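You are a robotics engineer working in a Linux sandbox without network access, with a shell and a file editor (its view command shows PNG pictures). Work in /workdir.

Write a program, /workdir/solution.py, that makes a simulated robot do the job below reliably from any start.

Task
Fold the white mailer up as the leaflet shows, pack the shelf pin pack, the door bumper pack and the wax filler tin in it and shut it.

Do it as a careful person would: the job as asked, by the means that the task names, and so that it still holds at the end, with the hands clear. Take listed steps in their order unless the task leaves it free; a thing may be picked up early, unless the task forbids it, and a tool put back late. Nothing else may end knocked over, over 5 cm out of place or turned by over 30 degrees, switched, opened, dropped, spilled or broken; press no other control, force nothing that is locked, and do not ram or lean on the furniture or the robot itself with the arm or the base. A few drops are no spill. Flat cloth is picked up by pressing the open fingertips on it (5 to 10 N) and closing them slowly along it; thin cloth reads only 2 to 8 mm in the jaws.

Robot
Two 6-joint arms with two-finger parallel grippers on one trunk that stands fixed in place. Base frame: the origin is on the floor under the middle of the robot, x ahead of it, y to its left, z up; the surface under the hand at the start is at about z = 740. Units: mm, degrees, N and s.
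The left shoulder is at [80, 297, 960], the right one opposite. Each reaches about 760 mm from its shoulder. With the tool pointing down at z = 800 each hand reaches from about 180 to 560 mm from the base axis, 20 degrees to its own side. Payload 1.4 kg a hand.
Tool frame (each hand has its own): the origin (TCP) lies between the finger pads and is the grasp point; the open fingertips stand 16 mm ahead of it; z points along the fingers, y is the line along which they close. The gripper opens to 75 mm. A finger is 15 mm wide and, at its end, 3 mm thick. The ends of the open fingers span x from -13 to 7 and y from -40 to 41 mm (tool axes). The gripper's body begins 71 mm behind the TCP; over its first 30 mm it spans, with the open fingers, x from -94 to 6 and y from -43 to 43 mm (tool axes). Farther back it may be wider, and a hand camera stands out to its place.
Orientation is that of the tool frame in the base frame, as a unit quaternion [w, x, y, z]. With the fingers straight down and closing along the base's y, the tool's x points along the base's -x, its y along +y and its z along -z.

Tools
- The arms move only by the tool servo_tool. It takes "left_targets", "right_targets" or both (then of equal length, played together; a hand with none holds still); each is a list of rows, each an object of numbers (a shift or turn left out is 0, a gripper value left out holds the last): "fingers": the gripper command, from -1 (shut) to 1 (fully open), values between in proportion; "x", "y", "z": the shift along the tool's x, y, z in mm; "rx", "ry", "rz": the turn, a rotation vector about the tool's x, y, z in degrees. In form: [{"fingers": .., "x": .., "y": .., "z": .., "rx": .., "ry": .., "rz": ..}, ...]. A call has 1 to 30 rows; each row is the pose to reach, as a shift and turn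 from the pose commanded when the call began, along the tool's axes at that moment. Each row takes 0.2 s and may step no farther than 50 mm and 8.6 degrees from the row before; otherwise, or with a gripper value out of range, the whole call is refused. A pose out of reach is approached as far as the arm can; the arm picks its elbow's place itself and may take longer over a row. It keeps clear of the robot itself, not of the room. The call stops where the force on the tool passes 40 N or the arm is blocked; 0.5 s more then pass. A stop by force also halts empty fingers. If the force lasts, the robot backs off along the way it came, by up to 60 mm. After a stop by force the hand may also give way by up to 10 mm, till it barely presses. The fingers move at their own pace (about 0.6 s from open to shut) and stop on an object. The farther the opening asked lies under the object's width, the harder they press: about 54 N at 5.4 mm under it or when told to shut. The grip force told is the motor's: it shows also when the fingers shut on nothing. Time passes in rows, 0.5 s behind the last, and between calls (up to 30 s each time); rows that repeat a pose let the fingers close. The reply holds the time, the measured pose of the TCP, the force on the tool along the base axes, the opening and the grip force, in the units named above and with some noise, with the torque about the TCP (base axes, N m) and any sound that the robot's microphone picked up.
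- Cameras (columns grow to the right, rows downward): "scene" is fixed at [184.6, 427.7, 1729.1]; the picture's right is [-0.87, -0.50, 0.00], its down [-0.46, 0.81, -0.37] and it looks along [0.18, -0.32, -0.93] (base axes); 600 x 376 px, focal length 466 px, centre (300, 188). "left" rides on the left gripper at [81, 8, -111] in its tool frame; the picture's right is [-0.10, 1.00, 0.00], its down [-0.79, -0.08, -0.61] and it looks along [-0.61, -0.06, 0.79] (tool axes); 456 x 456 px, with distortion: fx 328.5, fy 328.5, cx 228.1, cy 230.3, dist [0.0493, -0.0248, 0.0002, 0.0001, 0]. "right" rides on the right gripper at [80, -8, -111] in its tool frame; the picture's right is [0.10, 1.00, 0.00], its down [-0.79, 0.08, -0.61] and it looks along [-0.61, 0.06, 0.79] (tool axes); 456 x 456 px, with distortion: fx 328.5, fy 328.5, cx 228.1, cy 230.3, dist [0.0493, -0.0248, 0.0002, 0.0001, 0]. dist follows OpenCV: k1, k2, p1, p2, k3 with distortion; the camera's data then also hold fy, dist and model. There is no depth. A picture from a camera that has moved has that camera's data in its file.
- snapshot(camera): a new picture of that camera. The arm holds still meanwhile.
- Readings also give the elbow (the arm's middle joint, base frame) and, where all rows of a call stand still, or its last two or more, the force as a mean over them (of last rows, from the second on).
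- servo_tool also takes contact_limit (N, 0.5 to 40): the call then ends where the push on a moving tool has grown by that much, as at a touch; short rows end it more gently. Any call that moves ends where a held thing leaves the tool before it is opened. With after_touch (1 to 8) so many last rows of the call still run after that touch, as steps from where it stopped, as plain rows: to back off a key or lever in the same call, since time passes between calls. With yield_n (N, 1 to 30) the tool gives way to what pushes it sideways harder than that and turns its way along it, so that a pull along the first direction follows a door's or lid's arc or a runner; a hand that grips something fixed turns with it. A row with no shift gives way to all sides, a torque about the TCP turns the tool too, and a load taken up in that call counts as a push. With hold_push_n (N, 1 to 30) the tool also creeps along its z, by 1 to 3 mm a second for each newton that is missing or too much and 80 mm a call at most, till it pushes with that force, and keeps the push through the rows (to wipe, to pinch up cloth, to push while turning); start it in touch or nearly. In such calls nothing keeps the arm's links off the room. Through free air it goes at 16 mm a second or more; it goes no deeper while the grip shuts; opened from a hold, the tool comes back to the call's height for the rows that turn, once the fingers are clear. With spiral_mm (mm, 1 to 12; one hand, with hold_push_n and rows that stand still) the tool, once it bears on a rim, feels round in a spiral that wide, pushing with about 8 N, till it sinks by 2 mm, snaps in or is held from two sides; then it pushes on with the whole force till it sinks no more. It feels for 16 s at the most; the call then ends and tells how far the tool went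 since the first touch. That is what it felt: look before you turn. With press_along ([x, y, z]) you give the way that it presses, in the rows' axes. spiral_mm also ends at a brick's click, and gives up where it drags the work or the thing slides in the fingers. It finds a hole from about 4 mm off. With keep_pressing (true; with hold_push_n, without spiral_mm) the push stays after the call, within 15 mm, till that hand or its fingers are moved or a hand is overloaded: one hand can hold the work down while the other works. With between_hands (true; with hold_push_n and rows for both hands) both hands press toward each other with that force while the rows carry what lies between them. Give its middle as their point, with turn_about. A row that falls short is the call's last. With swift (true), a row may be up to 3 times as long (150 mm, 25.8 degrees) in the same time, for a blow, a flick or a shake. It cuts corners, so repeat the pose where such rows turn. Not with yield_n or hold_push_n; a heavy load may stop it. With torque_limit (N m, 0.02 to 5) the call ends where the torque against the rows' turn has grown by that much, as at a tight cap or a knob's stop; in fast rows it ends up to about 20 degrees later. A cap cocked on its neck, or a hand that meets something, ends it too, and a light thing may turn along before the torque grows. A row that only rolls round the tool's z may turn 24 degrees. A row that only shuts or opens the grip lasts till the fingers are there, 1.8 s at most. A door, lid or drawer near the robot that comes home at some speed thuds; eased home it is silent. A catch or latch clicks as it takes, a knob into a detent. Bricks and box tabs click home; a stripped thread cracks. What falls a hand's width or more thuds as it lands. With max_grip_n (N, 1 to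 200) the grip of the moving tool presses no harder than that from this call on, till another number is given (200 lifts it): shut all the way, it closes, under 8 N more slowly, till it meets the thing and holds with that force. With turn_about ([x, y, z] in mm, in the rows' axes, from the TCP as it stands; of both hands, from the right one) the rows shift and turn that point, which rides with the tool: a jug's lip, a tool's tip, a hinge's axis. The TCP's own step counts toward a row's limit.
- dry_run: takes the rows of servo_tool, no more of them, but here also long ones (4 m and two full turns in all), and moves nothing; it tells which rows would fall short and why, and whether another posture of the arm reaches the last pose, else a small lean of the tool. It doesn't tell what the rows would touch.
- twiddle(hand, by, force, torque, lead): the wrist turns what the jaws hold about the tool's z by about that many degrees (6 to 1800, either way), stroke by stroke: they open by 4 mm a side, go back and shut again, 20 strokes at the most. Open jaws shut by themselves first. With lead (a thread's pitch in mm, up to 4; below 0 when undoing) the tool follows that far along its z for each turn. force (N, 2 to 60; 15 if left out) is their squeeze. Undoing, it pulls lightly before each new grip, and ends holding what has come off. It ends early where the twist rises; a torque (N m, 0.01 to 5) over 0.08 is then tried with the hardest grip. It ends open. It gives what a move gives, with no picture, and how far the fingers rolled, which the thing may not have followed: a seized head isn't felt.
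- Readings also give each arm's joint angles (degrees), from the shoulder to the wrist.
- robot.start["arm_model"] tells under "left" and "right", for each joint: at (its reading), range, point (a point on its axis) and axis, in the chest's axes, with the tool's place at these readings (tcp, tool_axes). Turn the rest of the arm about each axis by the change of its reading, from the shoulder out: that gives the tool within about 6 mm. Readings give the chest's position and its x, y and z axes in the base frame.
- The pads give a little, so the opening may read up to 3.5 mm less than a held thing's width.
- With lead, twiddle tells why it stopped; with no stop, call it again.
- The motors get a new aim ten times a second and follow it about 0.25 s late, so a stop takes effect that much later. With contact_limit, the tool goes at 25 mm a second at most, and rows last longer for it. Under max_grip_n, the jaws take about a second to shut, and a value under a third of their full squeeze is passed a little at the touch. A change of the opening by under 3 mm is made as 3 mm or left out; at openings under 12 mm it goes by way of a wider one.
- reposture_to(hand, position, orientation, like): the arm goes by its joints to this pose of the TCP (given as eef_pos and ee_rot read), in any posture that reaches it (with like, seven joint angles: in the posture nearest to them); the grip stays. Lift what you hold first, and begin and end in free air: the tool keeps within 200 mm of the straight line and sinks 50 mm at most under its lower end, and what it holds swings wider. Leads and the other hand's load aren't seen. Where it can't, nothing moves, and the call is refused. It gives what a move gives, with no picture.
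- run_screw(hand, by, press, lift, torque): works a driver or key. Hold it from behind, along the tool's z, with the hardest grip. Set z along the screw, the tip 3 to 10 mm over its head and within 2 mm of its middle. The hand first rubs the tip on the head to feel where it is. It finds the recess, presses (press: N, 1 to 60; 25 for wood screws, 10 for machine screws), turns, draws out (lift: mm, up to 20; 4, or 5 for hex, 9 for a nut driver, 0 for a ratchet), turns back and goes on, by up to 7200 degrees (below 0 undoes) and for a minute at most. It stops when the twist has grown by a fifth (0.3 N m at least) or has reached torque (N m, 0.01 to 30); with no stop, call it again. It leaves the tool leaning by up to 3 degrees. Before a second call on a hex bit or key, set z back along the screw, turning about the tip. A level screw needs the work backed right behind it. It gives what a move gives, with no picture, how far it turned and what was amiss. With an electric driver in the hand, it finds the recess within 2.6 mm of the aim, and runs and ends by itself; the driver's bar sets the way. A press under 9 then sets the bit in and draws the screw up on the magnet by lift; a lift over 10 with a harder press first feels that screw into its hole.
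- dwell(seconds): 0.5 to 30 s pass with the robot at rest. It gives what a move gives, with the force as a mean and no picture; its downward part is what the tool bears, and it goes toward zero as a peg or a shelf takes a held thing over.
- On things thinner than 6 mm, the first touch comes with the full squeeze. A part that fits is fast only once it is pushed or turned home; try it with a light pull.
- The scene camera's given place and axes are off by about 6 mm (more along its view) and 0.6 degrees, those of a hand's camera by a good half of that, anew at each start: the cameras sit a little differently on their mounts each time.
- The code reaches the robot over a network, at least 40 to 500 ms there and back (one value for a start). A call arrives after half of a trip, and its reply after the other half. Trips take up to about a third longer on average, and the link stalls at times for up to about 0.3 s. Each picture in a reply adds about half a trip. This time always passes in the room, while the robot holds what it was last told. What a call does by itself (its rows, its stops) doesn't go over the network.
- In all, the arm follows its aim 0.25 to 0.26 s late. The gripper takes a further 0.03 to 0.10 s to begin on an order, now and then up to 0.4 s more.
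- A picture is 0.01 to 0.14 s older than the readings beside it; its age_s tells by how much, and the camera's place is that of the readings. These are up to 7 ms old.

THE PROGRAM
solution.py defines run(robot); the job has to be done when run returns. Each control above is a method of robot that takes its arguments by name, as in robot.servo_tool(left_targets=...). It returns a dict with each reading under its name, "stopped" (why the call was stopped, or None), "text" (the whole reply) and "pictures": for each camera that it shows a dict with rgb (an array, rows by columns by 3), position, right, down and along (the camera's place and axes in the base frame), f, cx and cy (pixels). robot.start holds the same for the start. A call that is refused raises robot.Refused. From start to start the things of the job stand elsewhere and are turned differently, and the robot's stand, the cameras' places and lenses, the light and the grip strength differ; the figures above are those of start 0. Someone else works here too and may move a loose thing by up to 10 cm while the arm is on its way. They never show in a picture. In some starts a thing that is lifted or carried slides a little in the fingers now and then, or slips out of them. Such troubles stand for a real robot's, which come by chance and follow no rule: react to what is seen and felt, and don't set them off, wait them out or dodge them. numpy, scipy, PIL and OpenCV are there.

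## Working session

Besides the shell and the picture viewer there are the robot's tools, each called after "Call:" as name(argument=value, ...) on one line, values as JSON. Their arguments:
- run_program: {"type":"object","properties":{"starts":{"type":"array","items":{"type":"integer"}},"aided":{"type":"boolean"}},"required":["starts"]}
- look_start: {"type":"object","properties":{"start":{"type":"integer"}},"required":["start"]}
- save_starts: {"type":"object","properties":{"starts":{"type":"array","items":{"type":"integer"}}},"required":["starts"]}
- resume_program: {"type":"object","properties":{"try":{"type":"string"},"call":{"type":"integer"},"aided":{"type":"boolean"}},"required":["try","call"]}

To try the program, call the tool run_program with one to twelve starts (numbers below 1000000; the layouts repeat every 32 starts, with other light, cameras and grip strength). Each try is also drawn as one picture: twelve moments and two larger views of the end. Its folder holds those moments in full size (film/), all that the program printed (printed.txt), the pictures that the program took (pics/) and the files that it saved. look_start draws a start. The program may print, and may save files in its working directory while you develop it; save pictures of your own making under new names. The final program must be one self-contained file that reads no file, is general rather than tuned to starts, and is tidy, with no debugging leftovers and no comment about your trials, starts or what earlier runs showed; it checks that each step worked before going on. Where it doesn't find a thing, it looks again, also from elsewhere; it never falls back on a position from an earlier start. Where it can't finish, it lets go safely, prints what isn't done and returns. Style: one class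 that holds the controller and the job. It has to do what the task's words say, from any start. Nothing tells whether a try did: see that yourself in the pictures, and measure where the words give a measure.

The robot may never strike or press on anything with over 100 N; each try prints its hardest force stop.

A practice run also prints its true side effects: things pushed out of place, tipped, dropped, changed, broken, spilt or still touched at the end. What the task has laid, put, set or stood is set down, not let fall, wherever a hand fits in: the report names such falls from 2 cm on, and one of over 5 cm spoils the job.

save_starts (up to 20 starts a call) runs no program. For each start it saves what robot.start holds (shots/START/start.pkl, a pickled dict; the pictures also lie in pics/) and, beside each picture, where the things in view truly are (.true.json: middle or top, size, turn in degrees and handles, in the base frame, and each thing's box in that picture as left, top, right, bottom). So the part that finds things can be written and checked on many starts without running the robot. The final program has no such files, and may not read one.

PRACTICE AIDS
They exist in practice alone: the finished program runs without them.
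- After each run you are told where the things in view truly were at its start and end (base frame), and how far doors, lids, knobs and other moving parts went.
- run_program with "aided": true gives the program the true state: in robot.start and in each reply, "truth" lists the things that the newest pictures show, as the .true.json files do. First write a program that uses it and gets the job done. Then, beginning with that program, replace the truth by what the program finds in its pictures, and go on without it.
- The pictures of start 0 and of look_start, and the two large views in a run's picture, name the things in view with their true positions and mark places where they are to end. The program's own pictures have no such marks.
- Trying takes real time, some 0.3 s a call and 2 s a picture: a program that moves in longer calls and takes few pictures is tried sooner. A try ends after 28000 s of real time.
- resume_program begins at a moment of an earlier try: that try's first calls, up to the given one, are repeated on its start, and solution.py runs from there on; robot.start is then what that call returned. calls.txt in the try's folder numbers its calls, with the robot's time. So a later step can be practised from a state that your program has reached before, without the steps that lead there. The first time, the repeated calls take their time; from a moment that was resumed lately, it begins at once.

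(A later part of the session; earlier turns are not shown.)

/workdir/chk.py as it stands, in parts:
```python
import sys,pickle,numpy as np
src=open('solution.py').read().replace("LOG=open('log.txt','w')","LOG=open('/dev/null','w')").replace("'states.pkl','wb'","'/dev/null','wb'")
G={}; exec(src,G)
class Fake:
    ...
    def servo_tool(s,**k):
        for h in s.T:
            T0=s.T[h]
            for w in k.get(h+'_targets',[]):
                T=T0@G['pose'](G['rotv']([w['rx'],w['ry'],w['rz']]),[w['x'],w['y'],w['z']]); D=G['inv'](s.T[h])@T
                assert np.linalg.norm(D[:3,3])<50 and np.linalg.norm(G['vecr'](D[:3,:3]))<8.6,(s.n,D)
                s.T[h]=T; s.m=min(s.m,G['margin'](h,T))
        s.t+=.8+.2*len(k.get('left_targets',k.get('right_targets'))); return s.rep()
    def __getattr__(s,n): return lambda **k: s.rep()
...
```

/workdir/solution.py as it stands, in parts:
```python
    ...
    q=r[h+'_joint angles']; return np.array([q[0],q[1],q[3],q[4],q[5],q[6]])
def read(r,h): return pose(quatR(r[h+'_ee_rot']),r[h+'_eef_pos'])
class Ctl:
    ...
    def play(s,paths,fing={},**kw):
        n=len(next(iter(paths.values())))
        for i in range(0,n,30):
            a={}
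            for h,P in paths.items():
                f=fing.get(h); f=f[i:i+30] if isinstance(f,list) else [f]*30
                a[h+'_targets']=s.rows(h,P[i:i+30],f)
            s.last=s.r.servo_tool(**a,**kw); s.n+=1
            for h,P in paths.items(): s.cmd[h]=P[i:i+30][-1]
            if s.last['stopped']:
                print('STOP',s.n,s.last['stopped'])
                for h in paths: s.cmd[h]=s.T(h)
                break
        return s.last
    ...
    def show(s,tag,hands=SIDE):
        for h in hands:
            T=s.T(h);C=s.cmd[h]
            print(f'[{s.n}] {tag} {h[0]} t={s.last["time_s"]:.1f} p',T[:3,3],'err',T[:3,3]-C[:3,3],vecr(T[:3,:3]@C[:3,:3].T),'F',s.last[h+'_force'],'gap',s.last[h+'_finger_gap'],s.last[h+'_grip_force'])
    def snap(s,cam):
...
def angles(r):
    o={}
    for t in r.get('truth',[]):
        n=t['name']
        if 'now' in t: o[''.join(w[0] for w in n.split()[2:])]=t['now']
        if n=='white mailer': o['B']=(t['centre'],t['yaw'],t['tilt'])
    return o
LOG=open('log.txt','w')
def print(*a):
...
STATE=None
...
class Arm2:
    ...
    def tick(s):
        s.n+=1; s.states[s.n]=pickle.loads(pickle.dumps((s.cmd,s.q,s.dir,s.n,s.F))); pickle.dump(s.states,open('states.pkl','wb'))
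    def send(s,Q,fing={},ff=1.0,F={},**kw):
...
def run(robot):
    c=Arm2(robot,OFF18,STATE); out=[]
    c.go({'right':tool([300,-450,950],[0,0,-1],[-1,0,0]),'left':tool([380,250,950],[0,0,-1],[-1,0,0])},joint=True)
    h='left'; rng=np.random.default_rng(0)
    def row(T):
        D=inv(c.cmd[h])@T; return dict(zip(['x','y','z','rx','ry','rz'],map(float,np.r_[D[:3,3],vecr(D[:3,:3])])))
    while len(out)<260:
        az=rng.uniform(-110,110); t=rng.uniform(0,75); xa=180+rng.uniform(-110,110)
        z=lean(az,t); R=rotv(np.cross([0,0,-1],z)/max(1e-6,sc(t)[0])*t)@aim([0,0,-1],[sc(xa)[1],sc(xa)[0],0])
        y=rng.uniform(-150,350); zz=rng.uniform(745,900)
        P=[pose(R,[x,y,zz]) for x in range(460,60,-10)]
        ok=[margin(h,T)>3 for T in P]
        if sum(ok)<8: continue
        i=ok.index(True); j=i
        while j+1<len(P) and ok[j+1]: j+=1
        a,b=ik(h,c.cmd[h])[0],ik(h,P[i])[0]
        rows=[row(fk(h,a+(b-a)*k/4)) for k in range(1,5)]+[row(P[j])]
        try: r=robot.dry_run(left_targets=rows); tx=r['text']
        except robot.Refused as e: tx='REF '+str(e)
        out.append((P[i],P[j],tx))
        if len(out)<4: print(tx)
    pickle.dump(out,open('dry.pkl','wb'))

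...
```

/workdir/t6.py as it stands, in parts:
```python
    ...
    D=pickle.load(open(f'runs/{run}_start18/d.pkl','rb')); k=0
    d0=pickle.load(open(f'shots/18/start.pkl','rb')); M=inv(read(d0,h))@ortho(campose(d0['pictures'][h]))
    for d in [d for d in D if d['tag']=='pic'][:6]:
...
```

```bash
mkdir -p /workdir/src && cd /workdir/src && cat > a_math.py <<'E'
"""Folds a roll-end mailer from its flat blank, packs three things in it and shuts it.

Units are mm, degrees and N. The box frame stands on the table under the middle of the
mailer's floor, with +y toward the lid; its +x side is called right. A hinge frame has x
along the unfolded flap, y along the crease and z toward the inside of the box.
"""
import re

import cv2
import numpy as np
from scipy.ndimage import map_coordinates
from scipy.optimize import least_squares
from scipy.spatial.transform import Rotation

L, R = 'left', 'right'
SIGN = {L: 1, R: -1}
TABLE = 740.0
TIP = np.array([2.5, 0.0, 16.0])                    # middle between the fingertips, tool frame
PALM = np.array([6.0, 0.0, -71.0])                  # front edge of the gripper's body
LIMITS = np.array([[-148, 173], [-88, 118], [2, 175], [-88, 88], [2, 178], [-118, 118]], float)
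STICTION = np.array([0.38, 0.9, 0.7, 0.5, 0.28, 0.42])   # how far each joint trails its aim
STIFFNESS = np.array([80.0, 80, 80, 10, 10, 10])         # N m per radian
DOWN = np.diag([-1.0, 1, -1])


def sin(a):
    return np.sin(np.radians(a))


def cos(a):
    return np.cos(np.radians(a))


def wrap(a):
    return (a + 180) % 360 - 180


def norm(v):
    return np.linalg.norm(v, axis=-1)


def heading(v):
    return np.degrees(np.arctan2(v[1], v[0]))


def pose(rot=np.eye(3), p=(0, 0, 0)):
    T = np.eye(4)
    T[:3, :3], T[:3, 3] = rot, p
    return T


def shift(x=0, y=0, z=0):
    return pose(p=(x, y, z))


def rx(a):
    return pose([[1, 0, 0], [0, cos(a), -sin(a)], [0, sin(a), cos(a)]])


def ry(a):
    return pose([[cos(a), 0, sin(a)], [0, 1, 0], [-sin(a), 0, cos(a)]])


def rz(a):
    return pose([[cos(a), -sin(a), 0], [sin(a), cos(a), 0], [0, 0, 1]])


def turn(v):
    return pose(Rotation.from_rotvec(np.radians(v)).as_matrix())


def turn_of(T):
    return np.degrees(Rotation.from_matrix(T[:3, :3]).as_rotvec())


def inv(T):
    return pose(T[:3, :3].T, -T[:3, :3].T @ T[:3, 3])


def apply(T, p):
    return np.asarray(p, float) @ T[:3, :3].T + T[:3, 3]


def blend(A, B, t):
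    """The tool pose a share t of the way from A to B, with the fingertips going straight."""
    T = A @ turn(t * turn_of(inv(A) @ B))
    return shift(*((1 - t) * apply(A, TIP) + t * apply(B, TIP) - apply(T, TIP))) @ T


def flat(x, y, yaw):
    return shift(x, y, TABLE) @ rz(yaw)


def unflat(T):
    return np.array([T[0, 3], T[1, 3], heading(T[:3, 0])])


def tool(camera, lean=0, toward=0):
    """Tool pose with the fingertips at the origin, pointing down, the camera at heading
    `camera`; its body then leans by `lean` to the heading `toward`."""
    return rz(toward) @ ry(lean) @ rz(camera - toward - 180) @ pose(DOWN) @ shift(*-TIP)


def links(hand, q):
    """Frames of the six joints and of the tool."""
    s = SIGN[hand]
    steps = [shift(60, 300 * s, 960) @ rz(-s * q[0]), shift(20) @ ry(q[1]),
             shift(z=264) @ ry(q[2] - 90), shift(245, 0, 60) @ ry(q[3] - 90),
             shift(z=-74) @ rx(s * (q[4] - 90)), rz(s * q[5]) @ pose(DOWN), shift(44, 0, 166.3)]
    frames = [steps[0]]
    for step in steps[1:]:
        frames.append(frames[-1] @ step)
    return frames


def forward(hand, q):
    return links(hand, q)[-1]


def inverse(hand, T):
    """Joint angles for a tool pose, and how much room is left to any limit of the arm."""
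    s = SIGN[hand]
    w = apply(T, [-44, 0, -166.3]) - [60, 300 * s, 960]
    azimuth = heading(w)
    local = rz(-azimuth) @ T
    yaw = np.degrees(np.arcsin(np.clip(local[1, 2], -1, 1)))
    pitch = heading([-local[2, 2], -local[0, 2]])
    roll = heading((rx(-yaw) @ ry(-pitch) @ local @ pose(DOWN))[:3, 0])
    out, up = norm(w[:2]) - 20 + 74 * sin(pitch), w[2] + 74 * cos(pitch)
    upper, fore, span = 264, np.hypot(245, 60), np.hypot(out, up)
    inner = np.clip((upper ** 2 + span ** 2 - fore ** 2) / (2 * upper * span), -1, 1)
    bend = np.clip((span ** 2 - upper ** 2 - fore ** 2) / (2 * upper * fore), -1, 1)
    shoulder = heading([up, out]) - np.degrees(np.arccos(inner))
    elbow = np.degrees(np.arccos(bend)) + heading([245, 60])
    q = np.array([-s * azimuth, shoulder, elbow, pitch - shoulder - elbow + 180, 90 + s * yaw, s * roll])
    return q, min((q - LIMITS[:, 0]).min(), (LIMITS[:, 1] - q).min(), (upper + fore - span) / 2)


def jacobian(hand, q, point):
    """Metres that a point of the tool moves per radian of each joint."""
    s, F = SIGN[hand], links(hand, q)
    axes = [-s * F[0][:3, 2], F[1][:3, 1], F[2][:3, 1], F[3][:3, 1], s * F[4][:3, 0], -s * F[5][:3, 2]]
    return np.cross(axes, apply(F[6], point) - [f[:3, 3] for f in F[:6]]).T / 1000


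def spheres(hand, q):
    """Middles and radii of balls that roughly cover the forearm, the hand and its camera."""
    F = links(hand, q)
    middles = list(apply(F[6], [[0, 0, 0], [81, 8 * SIGN[hand], -111], [-44, 0, -60], [-44, 0, -120]]))
    middles += [F[4][:3, 3], F[3][:3, 3], (F[2][:3, 3] + F[3][:3, 3]) / 2]
    return np.array(middles), np.array([20, 30, 62, 55, 48, 45, 45])


def clearance(q):
    """Least gap between the two arms, and between either and the robot's own bench."""
    balls = [spheres(hand, angles) for hand, angles in q.items()]
    gaps = [(np.hypot(np.maximum(p[:, 0] - 165, 0), np.maximum(p[:, 2] - 845, 0)) - r).min() for p, r in balls]
    if len(balls) == 2:
        (a, ra), (b, rb) = balls
        gaps.append((norm(a[:, None] - b) - ra[:, None] - rb).min())
    return min(gaps)


def build_panels():
    """name: (parent, hinge frame in the parent's frame, outline in its own frame)."""
    def mirrored(half):
        return half + [(x, -y) for x, y in half[::-1]]

    def sided(points, s):
        return [(x, s * y) for x, y in points][::s]

    ear = [(0, 2.5), (55.9, 2.5), (55.9, 46.7), (31.5, 60.2), (0, 62.4)]
    wing = [(0, 1.6), (18.7, 7.6), (28.7, 15.6), (38.7, 27.1), (55.7, 53.6), (55.7, 93.4), (0, 112.9)]
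    panels = {
        'floor': (None, shift(z=1.5), mirrored([(-93.2, -61.5), (93.2, -61.5)])),
        'front': ('floor', shift(y=-61.5) @ rz(-90),
                  mirrored([(0, -90), (64.3, -90), (64.3, -10.5), (56.9, -7.4), (53.8, -0.1)])),
        'back': ('floor', shift(y=61.5) @ rz(90), mirrored([(0, -90), (64.9, -90)])),
        'lid': ('back', shift(64.9), mirrored([(0, -81.3), (119.9, -81.3)])),
        'tuck': ('lid', shift(119.9), mirrored([(0, -77), (36.7, -76.2), (51, -70.3), (56.9, -56)]))}
    for side, s in ((R, 1), (L, -1)):
        panels[side + ' outer'] = ('floor', shift(93.2 * s) @ rz(90 - 90 * s), mirrored([(0, -62.7), (65, -62.7)]))
        panels[side + ' top'] = (side + ' outer', shift(65), mirrored([(0, -58.7), (6.8, -58.7)]))
        panels[side + ' inner'] = (side + ' top', shift(6.8), mirrored(
            [(0, -58.7), (61.3, -55.7), (61.3, -43), (65, -42), (65, -23), (61.3, -22)]))
        panels[side + ' front ear'] = ('front', shift(y=90 * s) @ rz(90 * s), sided(ear, -s))
        panels[side + ' back ear'] = ('back', shift(y=-90 * s) @ rz(-90 * s), sided(ear, s))
        panels[side + ' wing'] = ('lid', shift(y=-81.3 * s) @ rz(-90 * s), sided(wing, s))
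    return panels


PANELS = build_panels()


class Trouble(Exception):
    """A step cannot be carried out or did not work."""


E
cat > b_motion.py <<'E'
class Job:
    def __init__(self, robot):
        self.robot = robot
        self.reply = robot.start
        self.offset = {h: np.zeros(6) for h in SIGN}      # true joint angles minus their readings
        self.sent = {h: self.read(h) for h in SIGN}       # the pose that the robot was last told
        self.q = {h: self.joints(h) for h in SIGN}        # the true joint angles last aimed at
        self.way = {h: np.zeros(6) for h in SIGN}         # the way that each joint last went
        self.trim = {h: np.zeros(6) for h in SIGN}
        self.force = {h: np.zeros(3) for h in SIGN}       # what each hand is to press with ...
        self.contact = {h: TIP for h in SIGN}             # ... at this point of the tool
        self.gap = {h: 75.0 for h in SIGN}
        self.heard = ''
        self.box = np.eye(4)
        self.angle = dict.fromkeys(PANELS, 0.0)

    # ---------------------------------------------------------------- arms

    def read(self, hand):
        w, x, y, z = self.reply[hand + '_ee_rot']
        return pose(Rotation.from_quat([x, y, z, w]).as_matrix(), self.reply[hand + '_eef_pos'])

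    def joints(self, hand):
        return inverse(hand, self.read(hand))[0] + self.offset[hand]

    def actual(self, hand):
        return forward(hand, self.joints(hand))

    def aim(self, hand):
        return forward(hand, self.q[hand])

    def opening(self, hand):
        return self.reply[hand + '_finger_gap']

    def solve(self, hand, T):
        q, room = inverse(hand, T)
        if room < 1:
            raise Trouble(f'the {hand} hand cannot reach {T[:3, 3].round()}')
        return q

    def play(self, paths, gaps=None, forces=None, **options):
        """Runs paths of true joint angles. The aims lead the soft joints by their friction
        and by what it takes to press with the wanted force."""
        aims, fingers = {}, {}
        for hand, path in paths.items():
            before = self.force[hand]
            after = np.array((forces or {}).get(hand, before), float)
            aims[hand] = [inverse(hand, self.sent[hand])[0]]
            for i, q in enumerate(path):
                self.force[hand] = before + (after - before) * min(1, (i + 1) / min(3, len(path)))
                self.way[hand] = np.clip(self.way[hand] + (q - self.q[hand]) / 0.2, -1, 1)
                self.q[hand] = q
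                give = np.degrees(jacobian(hand, q, self.contact[hand]).T @ self.force[hand] / STIFFNESS)
                lead = STICTION * self.way[hand] + self.trim[hand] + give
                aims[hand].append(np.clip(q - self.offset[hand] + lead, LIMITS[:, 0] + 1, LIMITS[:, 1] - 1))
            wanted = (gaps or {}).get(hand)
            fingers[hand] = np.broadcast_to(self.gap[hand] if wanted is None else wanted, len(path))
            self.gap[hand] = fingers[hand][-1]
        self.stream([{h: (forward(h, aims[h][i + 1]), fingers[h][i]) for h in paths}
                     for i in range(len(path))], options)

    def stream(self, rows, options):
        """Sends rows of {hand: (pose, opening)} in as many calls as it takes."""
        for _ in range(40):
            fine, before = [], self.sent
            for row in rows:
                steps = [inv(before[h]) @ T for h, (T, _) in row.items()]
                n = int(max(max(norm(D[:3, 3]) / 45, norm(turn_of(D)) / 8.2) for D in steps)) + 1
                fine += [{h: (blend(before[h], T, (i + 1) / n), gap) for h, (T, gap) in row.items()} for i in range(n)]
                before = {h: T for h, (T, _) in row.items()}
            targets = {}
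            for row in fine[:30]:
                for hand, (T, gap) in row.items():
                    D = inv(self.sent[hand]) @ T
                    values = [*D[:3, 3], *turn_of(D), np.clip(gap / 37.5 - 1, -1, 1)]
                    keys = ('x', 'y', 'z', 'rx', 'ry', 'rz', 'fingers')
                    targets.setdefault(hand + '_targets', []).append(dict(zip(keys, map(float, values))))
            self.reply = self.robot.servo_tool(**targets, **options)
            self.heard += self.reply.get('heard', '')
            stopped = self.reply['stopped']
            short = [key for key in self.reply if 'out of reach' in key]
            done = min(30, len(fine))
            for hand, (T, _) in fine[done - 1].items():
                self.sent[hand] = self.read(hand) if stopped or any(hand in key for key in short) else T
            if short or (stopped and 'left the tool' not in stopped):
                for hand in rows[0]:
                    self.q[hand], self.force[hand] = self.joints(hand), np.zeros(3)
                raise Trouble(stopped or f'{short[0]}: {self.reply[short[0]]}')
            if stopped:
                found = re.search(r'row (\d+)', stopped)
                done = min(int(found[1]) if found else done, len(fine) - 1)
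            rows = fine[done:]
            if not rows:
                return
        raise Trouble('a move does not come to its end')

    def move_both(self, goals, gaps=None, forces=None, step=30, swing=6, by_joints=False, wait=0, **options):
        """Leads each hand through its list of poses; an opening may be given for each pose."""
        gaps = gaps or {}
        paths, fingers = {h: [] for h in goals}, {h: [] for h in goals}
        at, opening = {h: self.aim(h) for h in goals}, dict(self.gap)
        for k in range(len(next(iter(goals.values())))):
            def between(h, t):
                if by_joints:
                    return forward(h, (1 - t) * inverse(h, at[h])[0] + t * self.solve(h, goals[h][k]))
                return blend(at[h], goals[h][k], t)

            parts = [inv(between(h, i / 4)) @ between(h, (i + 1) / 4) for h in goals for i in range(4)]
            n = int(4 * max(max(norm(D[:3, 3]) / step, norm(turn_of(D)) / swing) for D in parts) - 1e-3) + 1
            for h in goals:
                paths[h] += [self.solve(h, between(h, (i + 1) / n)) for i in range(n)]
                if np.ndim(gaps.get(h)):
                    fingers[h] += list(np.linspace(opening[h], gaps[h][k], n + 1)[1:])
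                    opening[h] = gaps[h][k]
                else:
                    fingers[h] += [self.gap[h] if gaps.get(h) is None else gaps[h]] * n
                at[h] = goals[h][k]
        self.play({h: p + p[-1:] * wait for h, p in paths.items()},
                  {h: f + f[-1:] * wait for h, f in fingers.items()}, forces, **options)

    def move(self, hand, poses, gap=None, force=None, **options):
        self.move_both({hand: poses if isinstance(poses, list) else [poses]}, {hand: gap},
                       None if force is None else {hand: force}, **options)

    def press(self, hand, down, rows=3):
        self.play({hand: [self.q[hand]] * rows}, forces={hand: (0, 0, -down)})

    def fingers(self, hand, gap, rows=2, **options):
        self.play({hand: [self.q[hand]] * rows}, {hand: gap}, **options)

    def grip(self, hand, newtons):
        """Shuts the fingers where they are and tells the opening."""
        self.fingers(hand, 0, rows=4, max_grip_n=newtons)
        return self.opening(hand)

    def settle(self, hand):
        """Works off what is left of the hand's error in free air."""
        for _ in range(2):
            if norm(apply(self.actual(hand), TIP) - apply(self.aim(hand), TIP)) < 1.2:
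                return
            error = self.q[hand] - self.joints(hand)
            slack = inverse(hand, self.sent[hand])[0] - inverse(hand, self.read(hand))[0]
            self.way[hand] = np.where(abs(error) > 0.08, np.sign(error), np.clip(slack / STICTION, -1, 1))
            self.trim[hand] += np.where(error * slack > 0, np.clip(slack - STICTION * self.way[hand], -1, 1)
                                        * (abs(slack) > STICTION), 0)
            self.play({hand: [self.q[hand]]})

    def raised(self, T, height):
        return shift(z=max(0, TABLE + height - apply(T, TIP)[2])) @ T

    def travel(self, goals, gaps=None, height=100, **options):
        """Takes hands up to a height, across and down to their goals."""
        for hand in goals:
            self.trim[hand], self.contact[hand] = np.zeros(6), TIP
        self.move_both({h: [self.raised(self.aim(h), height)] for h in goals}, forces={h: (0, 0, 0) for h in goals})
        self.move_both({h: [self.raised(T, height), T] for h, T in goals.items()}, gaps,
                       step=42, swing=8, by_joints=True, **options)

    def park(self, *hands, height=100):
        self.travel({h: shift(270, 400 * SIGN[h], TABLE + 200) @ tool(180) for h in hands}, height=height)

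    # ---------------------------------------------------------------- the mailer's geometry

    def hinge(self, name, angle=None, box=None):
        """Frame of a panel's crease."""
        parent, frame, _ = PANELS[name]
        if parent is None:
            return (self.box if box is None else box) @ frame
        return self.panel(parent, angle, box) @ frame

    def panel(self, name, angle=None, box=None):
        return self.hinge(name, angle, box) @ ry(-(angle or self.angle)[name])

    def across(self, H, x, z, tilt, along=0, lean=0, aside=0):
        """Tool pose that closes across the crease H. The point `aside` from the middle of the
        fingertips toward the crease's parent lies at (x, z), and `along` farther from the robot
        than the crease's origin. The body tilts over the parent and leans toward the robot."""
        away = np.sign(H[0, 1])
        return H @ shift(x, along * away, z) @ ry(-tilt) @ shift(aside) @ tool(-90 * away, lean, -90 * away)

E
cat > d_steps.py <<'E'
    # ---------------------------------------------------------------- folding

    def pinch_up(self, hand, name, width, tilt, along=0, lean=0):
        """Creases a flap that lies on the table or stands at a slope: one fingertip presses on
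        the crease, the other takes the flap's edge, and the hand tilts about the first."""
        H, start = self.hinge(name), self.angle[name]
        span = width * cos(start) + 3
        wide = min(74, span + (7 if start < 10 else 16))
        first = -2.5 if start < 10 else 3

        def at(t, gap, height=0.0):
            return self.across(H, -4, 0.5 + height, t, along, lean, gap / 2)

        self.travel({hand: at(first, wide, 10 + width * sin(start))}, {hand: wide}, max_grip_n=7)
        self.move(hand, at(first, wide, 7), step=12)
        self.settle(hand)
        self.move(hand, at(first, wide, -0.5), step=4)
        self.contact[hand] = apply(inv(self.aim(hand)) @ H, [-4, along * np.sign(H[0, 1]), 0])
        self.press(hand, 12)
        self.move(hand, at(first, span), gap=0, wait=3)
        self.note('pinched', hand)
        self.move(hand, [at(t, span) for t in np.linspace(first, tilt, 9)[1:]], swing=4)
        self.note('tilted', hand)
        free = min(74, width + 12)
        self.move(hand, at(tilt, free), gap=75, force=(0, 0, -4), wait=1)
        self.move(hand, [at(tilt, free, 8), at(tilt / 2, free, 14), at(0, free, 18)], force=(0, 0, 0))
        self.angle[name] = 0.6 * (start + tilt) - 7

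    def stand_up(self, hand, name, width, along=0, lean=0):
        """Folds a flap so far over that it springs back to upright; ends holding it."""
        for _ in range(2):
            self.pinch_up(hand, name, width, 64, along, lean)
            self.look_at(hand, name)
        H, depth = self.hinge(name), width - 32

        def at(a, out=0.0):
            return self.across(H, depth * cos(a), depth * sin(a), a - 90, along, lean, out)

        self.move(hand, at(70, 12), gap=60)
        self.move(hand, at(70), gap=0, step=3, wait=4, max_grip_n=35)
        self.note('gripped', hand)
        self.move(hand, [at(a) for a in range(75, 156, 5)], wait=1)
        self.note('over', hand)
        self.move(hand, [at(a) for a in range(150, 89, -5)])
        self.angle[name] = 88

    def let_go(self, hand, gap=26, rise=45):
        self.fingers(hand, gap)
        self.move(hand, self.aim(hand) @ shift(z=-rise), force=(0, 0, 0))

    def carry(self, hand, stops):
        """Slides the mailer through poses (x, y, yaw) by a wall that the hand holds."""
        held, path, at = inv(self.box) @ self.aim(hand), [], unflat(self.box)
        for stop in stops:
            n = int(abs(stop[2] - at[2]) / 10) + 1
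            path += [flat(*(at + (np.array(stop) - at) * (i + 1) / n)) for i in range(n)]
            at = np.array(stop, float)
        self.move(hand, [shift(z=3) @ B @ held for B in [self.box] + path] + [path[-1] @ held], step=16, swing=4)
        self.box = path[-1]

    def hold_down(self, hand, x, y, lean=35, toward=0, newtons=14):
        """Pins the mailer to the table with shut fingertips at (x, y) of the box frame."""
        T = self.box @ shift(x, y, 2) @ tool(-90, lean, toward)
        self.travel({hand: shift(z=12) @ T}, {hand: 0}, max_grip_n=20)
        self.move(hand, T, step=6)
        self.press(hand, newtons)

    def twist_in(self, hand, name, radius, height, top, rest):
        """Takes an upright flap from above and rolls it about its crease, to `top` and back."""
        H = self.hinge(name)
        up = np.sign(H[2, 1])

        def at(a, rise=0.0):
            return H @ ry(-a) @ shift(radius, up * (height + rise)) @ rx(-90 * up) @ tool(180)

        start = self.angle[name]
        self.travel({hand: at(start, 45)}, {hand: 36}, height=apply(at(0, 55), TIP)[2] - TABLE)
        self.move(hand, at(start), step=12)
        self.grip(hand, 30)
        self.note('gripped', hand)
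        self.move(hand, [at(a) for a in np.linspace(start, top, 24)[1:]], swing=8, wait=1)
        self.note('over', hand)
        self.move(hand, [at(a) for a in np.linspace(top, rest, 10)[1:]], swing=8)
        self.let_go(hand, 22)
        self.angle[name] = rest

    def raise_back(self):
        """Pulls the back wall upright by its left ear and keeps it there, pressed to the table."""
        def at(a, lean, back=0.0):
            H = self.hinge('left back ear', {**self.angle, 'back': a})
            return H @ ry(-90) @ shift(30, -40) @ ry(90) @ rx(lean - 90) @ tool(90) @ shift(z=-back)

        for top, lean in ((68, 78), (92, 40)):
            start = self.angle['back']
            self.travel({L: at(start, lean, 45)}, {L: 30})
            self.move(L, at(start, lean), step=12)
            self.grip(L, 45)
            self.note('gripped', L)
            self.move(L, [at(a, lean) for a in np.linspace(start, top, 16)[1:]], wait=1)
            self.note('raised', L)
            if top < 90:
                self.angle['back'] = 0.6 * top - 10
                self.move(L, [at(a, lean) for a in np.linspace(top, self.angle['back'], 7)[1:]])
                self.let_go(L)
                self.look_at(L, 'back')
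        self.angle['back'] = 90
        self.press(L, 18)

    def lift_side(self, hand):
        """Takes the creased inner wall by its faces and swings the whole side upright."""
        H, bend = self.hinge(hand + ' outer'), self.angle[hand + ' inner'] + 3

        def at(a, reach=36.0):
            x, z = 71.8 * cos(a) + reach * cos(a + bend), 71.8 * sin(a) + reach * sin(a + bend)
            return self.across(H, x, z, a + bend - 90, -8, np.interp(a, [0, 70], [10, 32]))

        self.travel({hand: at(0, 90)}, {hand: 36})
        self.move(hand, at(0), step=10)
        self.grip(hand, 30)
        self.note('gripped', hand)
        self.move(hand, [at(a) for a in range(5, 86, 5)], step=12)
        self.note('lifted', hand)
        self.move(hand, [at(a) for a in range(75, 44, -10)], step=14)
        self.fingers(hand, 50)
        self.move(hand, at(45, 85))
        self.angle[hand + ' outer'] = 42

    def roll_side(self, hand):
        """One finger pushes the inner wall over the top while the other drops outside the outer
        wall; the jaws close on both, and the palm presses the tabs home."""
        H = self.hinge(hand + ' outer')

        def at(x, z, tilt, gap, along, lean):
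            return self.across(H, x, z, -tilt, along, lean, gap / 2)

        over = [(110, 125, 45, 58, 0, 25), (95, 68, 52, 58, 0, 25), (60, 88, 52, 58, 4, 28),
                (25, 103, 50, 58, 8, 32), (-5, 102, 48, 58, 10, 36), (-30, 90, 45, 58, 12, 40),
                (-45, 68, 22, 54, 16, 42), (-44, 50, 8, 50, 24, 45), (-34, 36, 2, 38, 30, 45),
                (-22, 28, 0, 26, 34, 45), (-9, 24, 0, 10.5, 36, 45)]
        self.move(hand, [at(*k) for k in over[:2]], gap=58)
        for k in over[2:]:
            self.move(hand, at(*k), gap=[k[3]], step=7, swing=4)
            self.note(k, hand)
        self.heard, self.contact[hand] = '', PALM
        self.move(hand, at(-9, 13, 0, 10.5, 36, 45), step=4)
        for newtons in (12, 20, 26, 31, 35, 38):
            self.press(hand, newtons, 4)
            self.note(newtons, hand)
            if 'click' in self.heard:
                break
        self.press(hand, 0, 4)
        self.angle.update({hand + part: 90 for part in (' outer', ' top', ' inner', ' front ear', ' back ear')})

    def step_turn(self):
        self.locate()
        self.drag([(400, 150, -5)])

    def step_front(self):
        self.locate()
        self.stand_up(L, 'front', 64.3, along=-35)
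        self.angle.update({'left front ear': -27, 'right front ear': -27})

    def step_carry(self):
        self.carry(L, [(400, 200, -50), (385, 200, -90)])
        self.let_go(L)

    def step_front_ears(self):
        self.locate()
        self.hold_down(R, 195, 20)
        for side in (R, L):
            self.look_at(L, side + ' front ear')
            self.twist_in(L, side + ' front ear', 34, 38, 154, 84)

    def step_back_ears(self):
        self.park(R)
        for side in (R, L):
            self.locate()
            self.stand_up(L, side + ' back ear', 55.9, along=27)
            self.let_go(L)

    def step_right_pinch(self):
        self.locate()
        self.pinch_up(L, 'right inner', 61.3, 62)
        self.look_at(L, 'right inner')

    def step_back(self):
        self.locate()
        self.raise_back()

    def step_right_lift(self):
        self.locate()
        self.lift_side(R)

    def step_right_roll(self):
        self.roll_side(R)

    def drag(self, stops):
        """Slides the flat blank through poses (x, y, yaw) under two pressed fingertips."""
        for stop in stops:
            start, stop = unflat(self.box), np.array(stop, float)
            for share in (1, 0.5):
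                path = [flat(*(start + (stop - start) * share * t)) for t in np.linspace(0, 1, 13)]
                spots = {L: (-50, 150), R: (60, -90)}
                break
            poses = {h: [shift(*apply(B, (*spots[h], 2))) @ tool(180, 25, 120 * SIGN[h]) for B in path] for h in SIGN}
            self.travel({h: shift(z=10) @ poses[h][0] for h in SIGN}, {L: 0, R: 0}, max_grip_n=20)
            self.move_both({h: poses[h][:1] for h in SIGN}, step=5)
            self.play({h: [self.q[h]] * 3 for h in SIGN}, forces={h: (0, 0, -7) for h in SIGN})
            self.move_both(poses, step=12, wait=2)
            self.note('dragged', L)
            self.box = path[-1]
        self.park(R)

    STEPS = ['turn', 'front', 'carry', 'front_ears', 'back_ears', 'right_pinch', 'back', 'right_lift', 'right_roll']

E
cat > dev.py <<'E'

import pickle, traceback, builtins
np.set_printoptions(precision=1,suppress=True,linewidth=200)
LOG=open('log.txt','w')
def print(*a): LOG.write(' '.join(map(str,a))+'\n'); LOG.flush()
OFF18={'left':[-0.88,-0.27,0.64,-0.7,-1.24,5.44],'right':[-0.34,0.2,-0.03,-0.53,-1.49,-3.37]}
def tname(n):
    n=n[13:].replace(' wall top',' top').replace(' wall','').replace('lid wing','wing').replace(' flap','')
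    return n
def short(n): return ''.join(w[0] for w in n.split()) if ' ' in n else n
class Proxy:
    def __init__(s,r,n): s.r=r; s.n=n; s.start=r.start; s.Refused=r.Refused; s.truth={}; s.B=None; s.eat(r.start)
    def eat(s,r):
        for t in r.get('truth',[]):
            if 'now' in t and t['name'].startswith('white mailer '): s.truth[tname(t['name'])]=t['now']
            if t['name']=='white mailer': s.B=(*t['centre'][:2],t['yaw'],t['tilt'])
            if not t['name'].startswith('white'): s.truth[t['name']]=t
    def __getattr__(s,name):
        def call(**k):
            r=getattr(s.r,name)(**k); s.n+=1; s.eat(r)
            if r.get('stopped') or r.get('heard'): print(f'  [{s.n}] !!',r.get('stopped') or '',r.get('heard',''))
            return r
        return call
class Dev(Job):
    seen={}
    def note(s,tag,hand=None):
        p=s.robot; ch={k:v for k,v in p.truth.items() if k in PANELS and abs(v-s.seen.get(k,0))>1.4}; s.seen.update(ch); o=''
        if p.B and p.B!=s.seen.get('B'): s.seen['B']=p.B; o=f' B{tuple(round(v) for v in p.B)}'
        if hand:
            Bi=inv(s.box); t=apply(Bi@s.actual(hand),TIP); e=t-apply(Bi@s.aim(hand),TIP)
            o=f'{hand[0]} {t.round().astype(int)} e{e.round().astype(int)} F{(Bi[:3,:3]@s.reply[hand+"_force"]).round().astype(int)} g{s.opening(hand)}/{s.reply[hand+"_grip_force"]:.0f}'+o
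        print(f'[{p.n}] {tag}',o,*[f'{short(k)}:{v:.0f}' for k,v in ch.items()])
    def snap(s,cam): return s.robot.snapshot(camera=cam)
    if TRUTH:
        def locate(s):
            s.snap('scene'); s.box=flat(*s.robot.B[:3]); s.note('locate')
        def look_at(s,hand,name):
            s.snap(hand); s.note(f'look {name} (model {s.angle[name]:.0f})'); s.angle[name]=s.robot.truth.get(name,s.angle[name])
            if s.robot.B: s.box=flat(*s.robot.B[:3])
def run(robot):
    st=pickle.loads(STATE) if STATE else None
    p=Proxy(robot,st['n'] if st else 0); j=Dev(p); states={}
    if st: j.__dict__.update(st['job']); p.truth={**st['truth'],**p.truth}; p.B=p.B or st['B']; Dev.seen=dict(st['truth'])
    elif TRUTH:
        j.offset={h:np.array(o) for h,o in OFF18.items()}; j.q={h:j.joints(h) for h in SIGN}
    def keep(name):
        states[name]=pickle.dumps(dict(n=p.n,job={k:v for k,v in j.__dict__.items() if k not in('robot','reply')},truth=p.truth,B=p.B)); pickle.dump(states,open('states.pkl','wb'))
    steps=Job.STEPS[Job.STEPS.index(FIRST):]
    try:
        for name in steps:
            keep(name); print(f'== {name} [{p.n}] t={j.reply["time_s"]:.0f}')
            if name==UNTIL: break
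            getattr(j,'step_'+name)()
        else: keep('end'); print(f'== end [{p.n}] t={j.reply["time_s"]:.0f}')
    except Exception: print(''.join(traceback.format_exc().splitlines(True)[-9:]))
    if TRUTH: j.snap('scene'); j.note('last')
    return j
E
cd .. && cat > mk.py <<'E'
# mk.py [first [until [try [statename]]]] [-v]: build dev solution.py ; -v = vision instead of truth
import sys,glob,pickle,os
a=[x for x in sys.argv[1:] if x[0]!='-']+['']*4
src=''.join(open(f).read() for f in sorted(glob.glob('src/[a-f]_*.py')))
st=None
if a[2]:
    d=glob.glob(f'runs/{a[2]}*')[0]; st=pickle.load(open(d+'/states.pkl','rb'))[a[3] or a[0]]; print('resume',os.path.basename(d),'call',pickle.loads(st)['n'])
open('solution.py','w').write(src+f'\nSTATE={st!r}\nFIRST={a[0]!r} or Job.STEPS[0]\nUNTIL={a[1]!r}\nTRUTH={"-v" not in sys.argv}\n'+open('src/dev.py').read())
E
cat > sim.py <<'E'
# kinematic dry run of solution.py: reach, arm/bench clearance, hand body vs table and panels
import sys,pickle,numpy as np,cv2
src=open('solution.py').read().replace("LOG=open('log.txt','w')","LOG=open('/tmp/simlog.txt','w')").replace("'states.pkl','wb'","'/dev/null','wb'")
G={}; exec(src,G); globals().update({k:v for k,v in G.items() if k not in('print','run') and k[0]!='_'})
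BODY=np.array([[x,y,z] for x in(-94,-70,-44,-20,6) for y in(-43,-20,0,20,43) for z in(-71,-101)]+[[-44+32*cos(a),32*sin(a),z] for a in range(0,360,45) for z in(-125,-150,-185)],float)
CAMB=np.array([[81+x,y,-111+z] for x in(-21,21) for y in(-21,0,21) for z in(-18,12)],float)
def fingers(g): return np.array([[x,s*(g/2+t),z] for s in(1,-1) for z,xs,th in((16,(-2,6),2),(-9,(-14,6),7),(-40,(-34,-14,6),14),(-65,(-52,-22,6),20)) for x in xs for t in(0,th)],float)
class Fake:
    Refused=KeyError
    def __init__(s,st,B):
        s.start=dict(st); s.t=0; s.job=None; s.B0=B; s.rep={}; s.n=0; s.start['truth']=s.truth()
    def truth(s):
        b=s.B0 if s.job is None or not s.job.box[2,3] else unflat(s.job.box)
        return [dict(name='white mailer',centre=[b[0],b[1],741],yaw=b[2],tilt=0)]
    def reply(s):
        r=dict(s.start); r['truth']=s.truth(); r['time_s']=s.t; r['stopped']=None; s.n+=1
        for h,T in s.T.items():
            j=s.job; T=forward(h,j.q[h]-j.offset[h]); q=Rotation.from_matrix(T[:3,:3]).as_quat()
            r[h+'_eef_pos']=T[:3,3]; r[h+'_ee_rot']=[q[3],*q[:3]]; r[h+'_finger_gap']=max(j.gap[h],2.2)
        if s.job.force[L][2]<-25 or s.job.force[R][2]<-25: r['heard']='click, click'
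        return r
    def worst(s,k,v,w=''):
        import inspect
        f=sys._getframe(); names=[]
        while f: names.append((f.f_code.co_name,f.f_lineno)); f=f.f_back
        step=[n for n,l in names if n.startswith('step_')]; sub=[f'{n}:{l}' for n,l in names if n not in('worst','check','servo_tool','call','stream','play','move','move_both','travel','hook')][0]
        d=s.rep.setdefault(step[0] if step else '-',{})
        if v<d.get(k,(1e9,))[0]: d[k]=(v,sub,w)
    def check(s,Q,gaps,transit):
        j=s.job; q=dict(j.q); n=len(next(iter(Q.values())))
        PF={k:inv(j.panel(k)) for k in PANELS} if j.box[2,3] else {}
        for i in range(n):
            q.update({h:Q[h][i] for h in Q}); s.worst('clear',clearance(q))
            for h in Q:
                T=forward(h,q[h]); qq,room=inverse(h,T); s.worst('room',room,h[0]+str(np.argmin(np.minimum(qq-LIMITS[:,0],LIMITS[:,1]-qq))))
                P=apply(T,np.r_[BODY,CAMB+[0,8*SIGN[h],0]]); s.worst('table',P[:,2].min()-TABLE)
                if transit: P=np.r_[P,apply(T,fingers(j.gap[h]))]
                for k,F in PF.items():
                    p=apply(F,P); o=np.array(PANELS[k][2],np.float32); lo,hi=o.min(0),o.max(0)
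                    d=np.hypot(norm(np.maximum(np.maximum(lo-p[:,:2],p[:,:2]-hi),0)),p[:,2]); m=d.argmin()
                    if abs(F[2,2])<.99 and d[m]<12: s.worst('panel',np.hypot(min(0,cv2.pointPolygonTest(o,tuple(map(float,p[m,:2])),True)),p[m,2])-1.5,f'{h[0]} {k} '+('body' if m<len(BODY) else 'cam' if m<len(BODY)+len(CAMB) else 'finger'))
    def servo_tool(s,**k):
        for h in s.T:
            T0=s.T[h]
            for w in k.get(h+'_targets',[]):
                T=T0@shift(w['x'],w['y'],w['z'])@turn([w['rx'],w['ry'],w['rz']]); D=inv(s.T[h])@T
                assert norm(D[:3,3])<50 and norm(turn_of(D))<8.6,(s.n,D)
                s.T[h]=T
        s.t+=.8+.2*len(k.get('left_targets',k.get('right_targets'))); return s.reply()
    def __getattr__(s,n): return lambda **k: s.reply()
a=list(map(float,sys.argv[1:4])) or [444,116,-90]
f=Fake(pickle.load(open('shots/18/start.pkl','rb')),a)
play=Job.play
def hook(j,Q,gaps=None,forces=None,**k):
    if f.job is None: f.job=j; f.T=dict(j.sent)
    f.check(Q,gaps,sys._getframe(2).f_code.co_name=='travel' and sys._getframe(1).f_locals.get('by_joints')); play(j,Q,gaps,forces,**k)
Job.play=hook; init=Job.__init__
def init2(j,r): init(j,r); f.T=dict(j.sent); f.job=None
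Job.__init__=init2
rep0=f.reply
def rep1():
    if f.job is None: r=dict(f.start); r['truth']=[] if G['STATE'] else f.truth(); return r
    return rep0()
f.reply=rep1
G['run'](f)
for st,d in f.rep.items(): print(f'{st[5:]:12}',*[f'{k} {v[0]:.0f}'+(f' ({v[1]} {v[2]})' if v[0]<{'room':6,'clear':8,'table':10,'panel':8}[k] else '')+';' for k,v in d.items()])
t=open('/tmp/simlog.txt').read(); print(t[t.find('  File'):][-700:] if '  File' in t else 'ok', 'calls',f.n,'time',round(f.t))
E
python3 mk.py && python3 sim.py
```

```text
turn         clear 131; room 18; table 279;
  File "<string>", line 651, in run
  File "<string>", line 534, in step_turn
  File "<string>", line 584, in drag
  File "<string>", line 354, in travel
  File "<string>", line 306, in move_both
  File "<string>", line 303, in between
  File "<string>", line 236, in solve
Trouble: the left hand cannot reach [593. 172. 855.]

[3] last 
 calls 2 time 1
```

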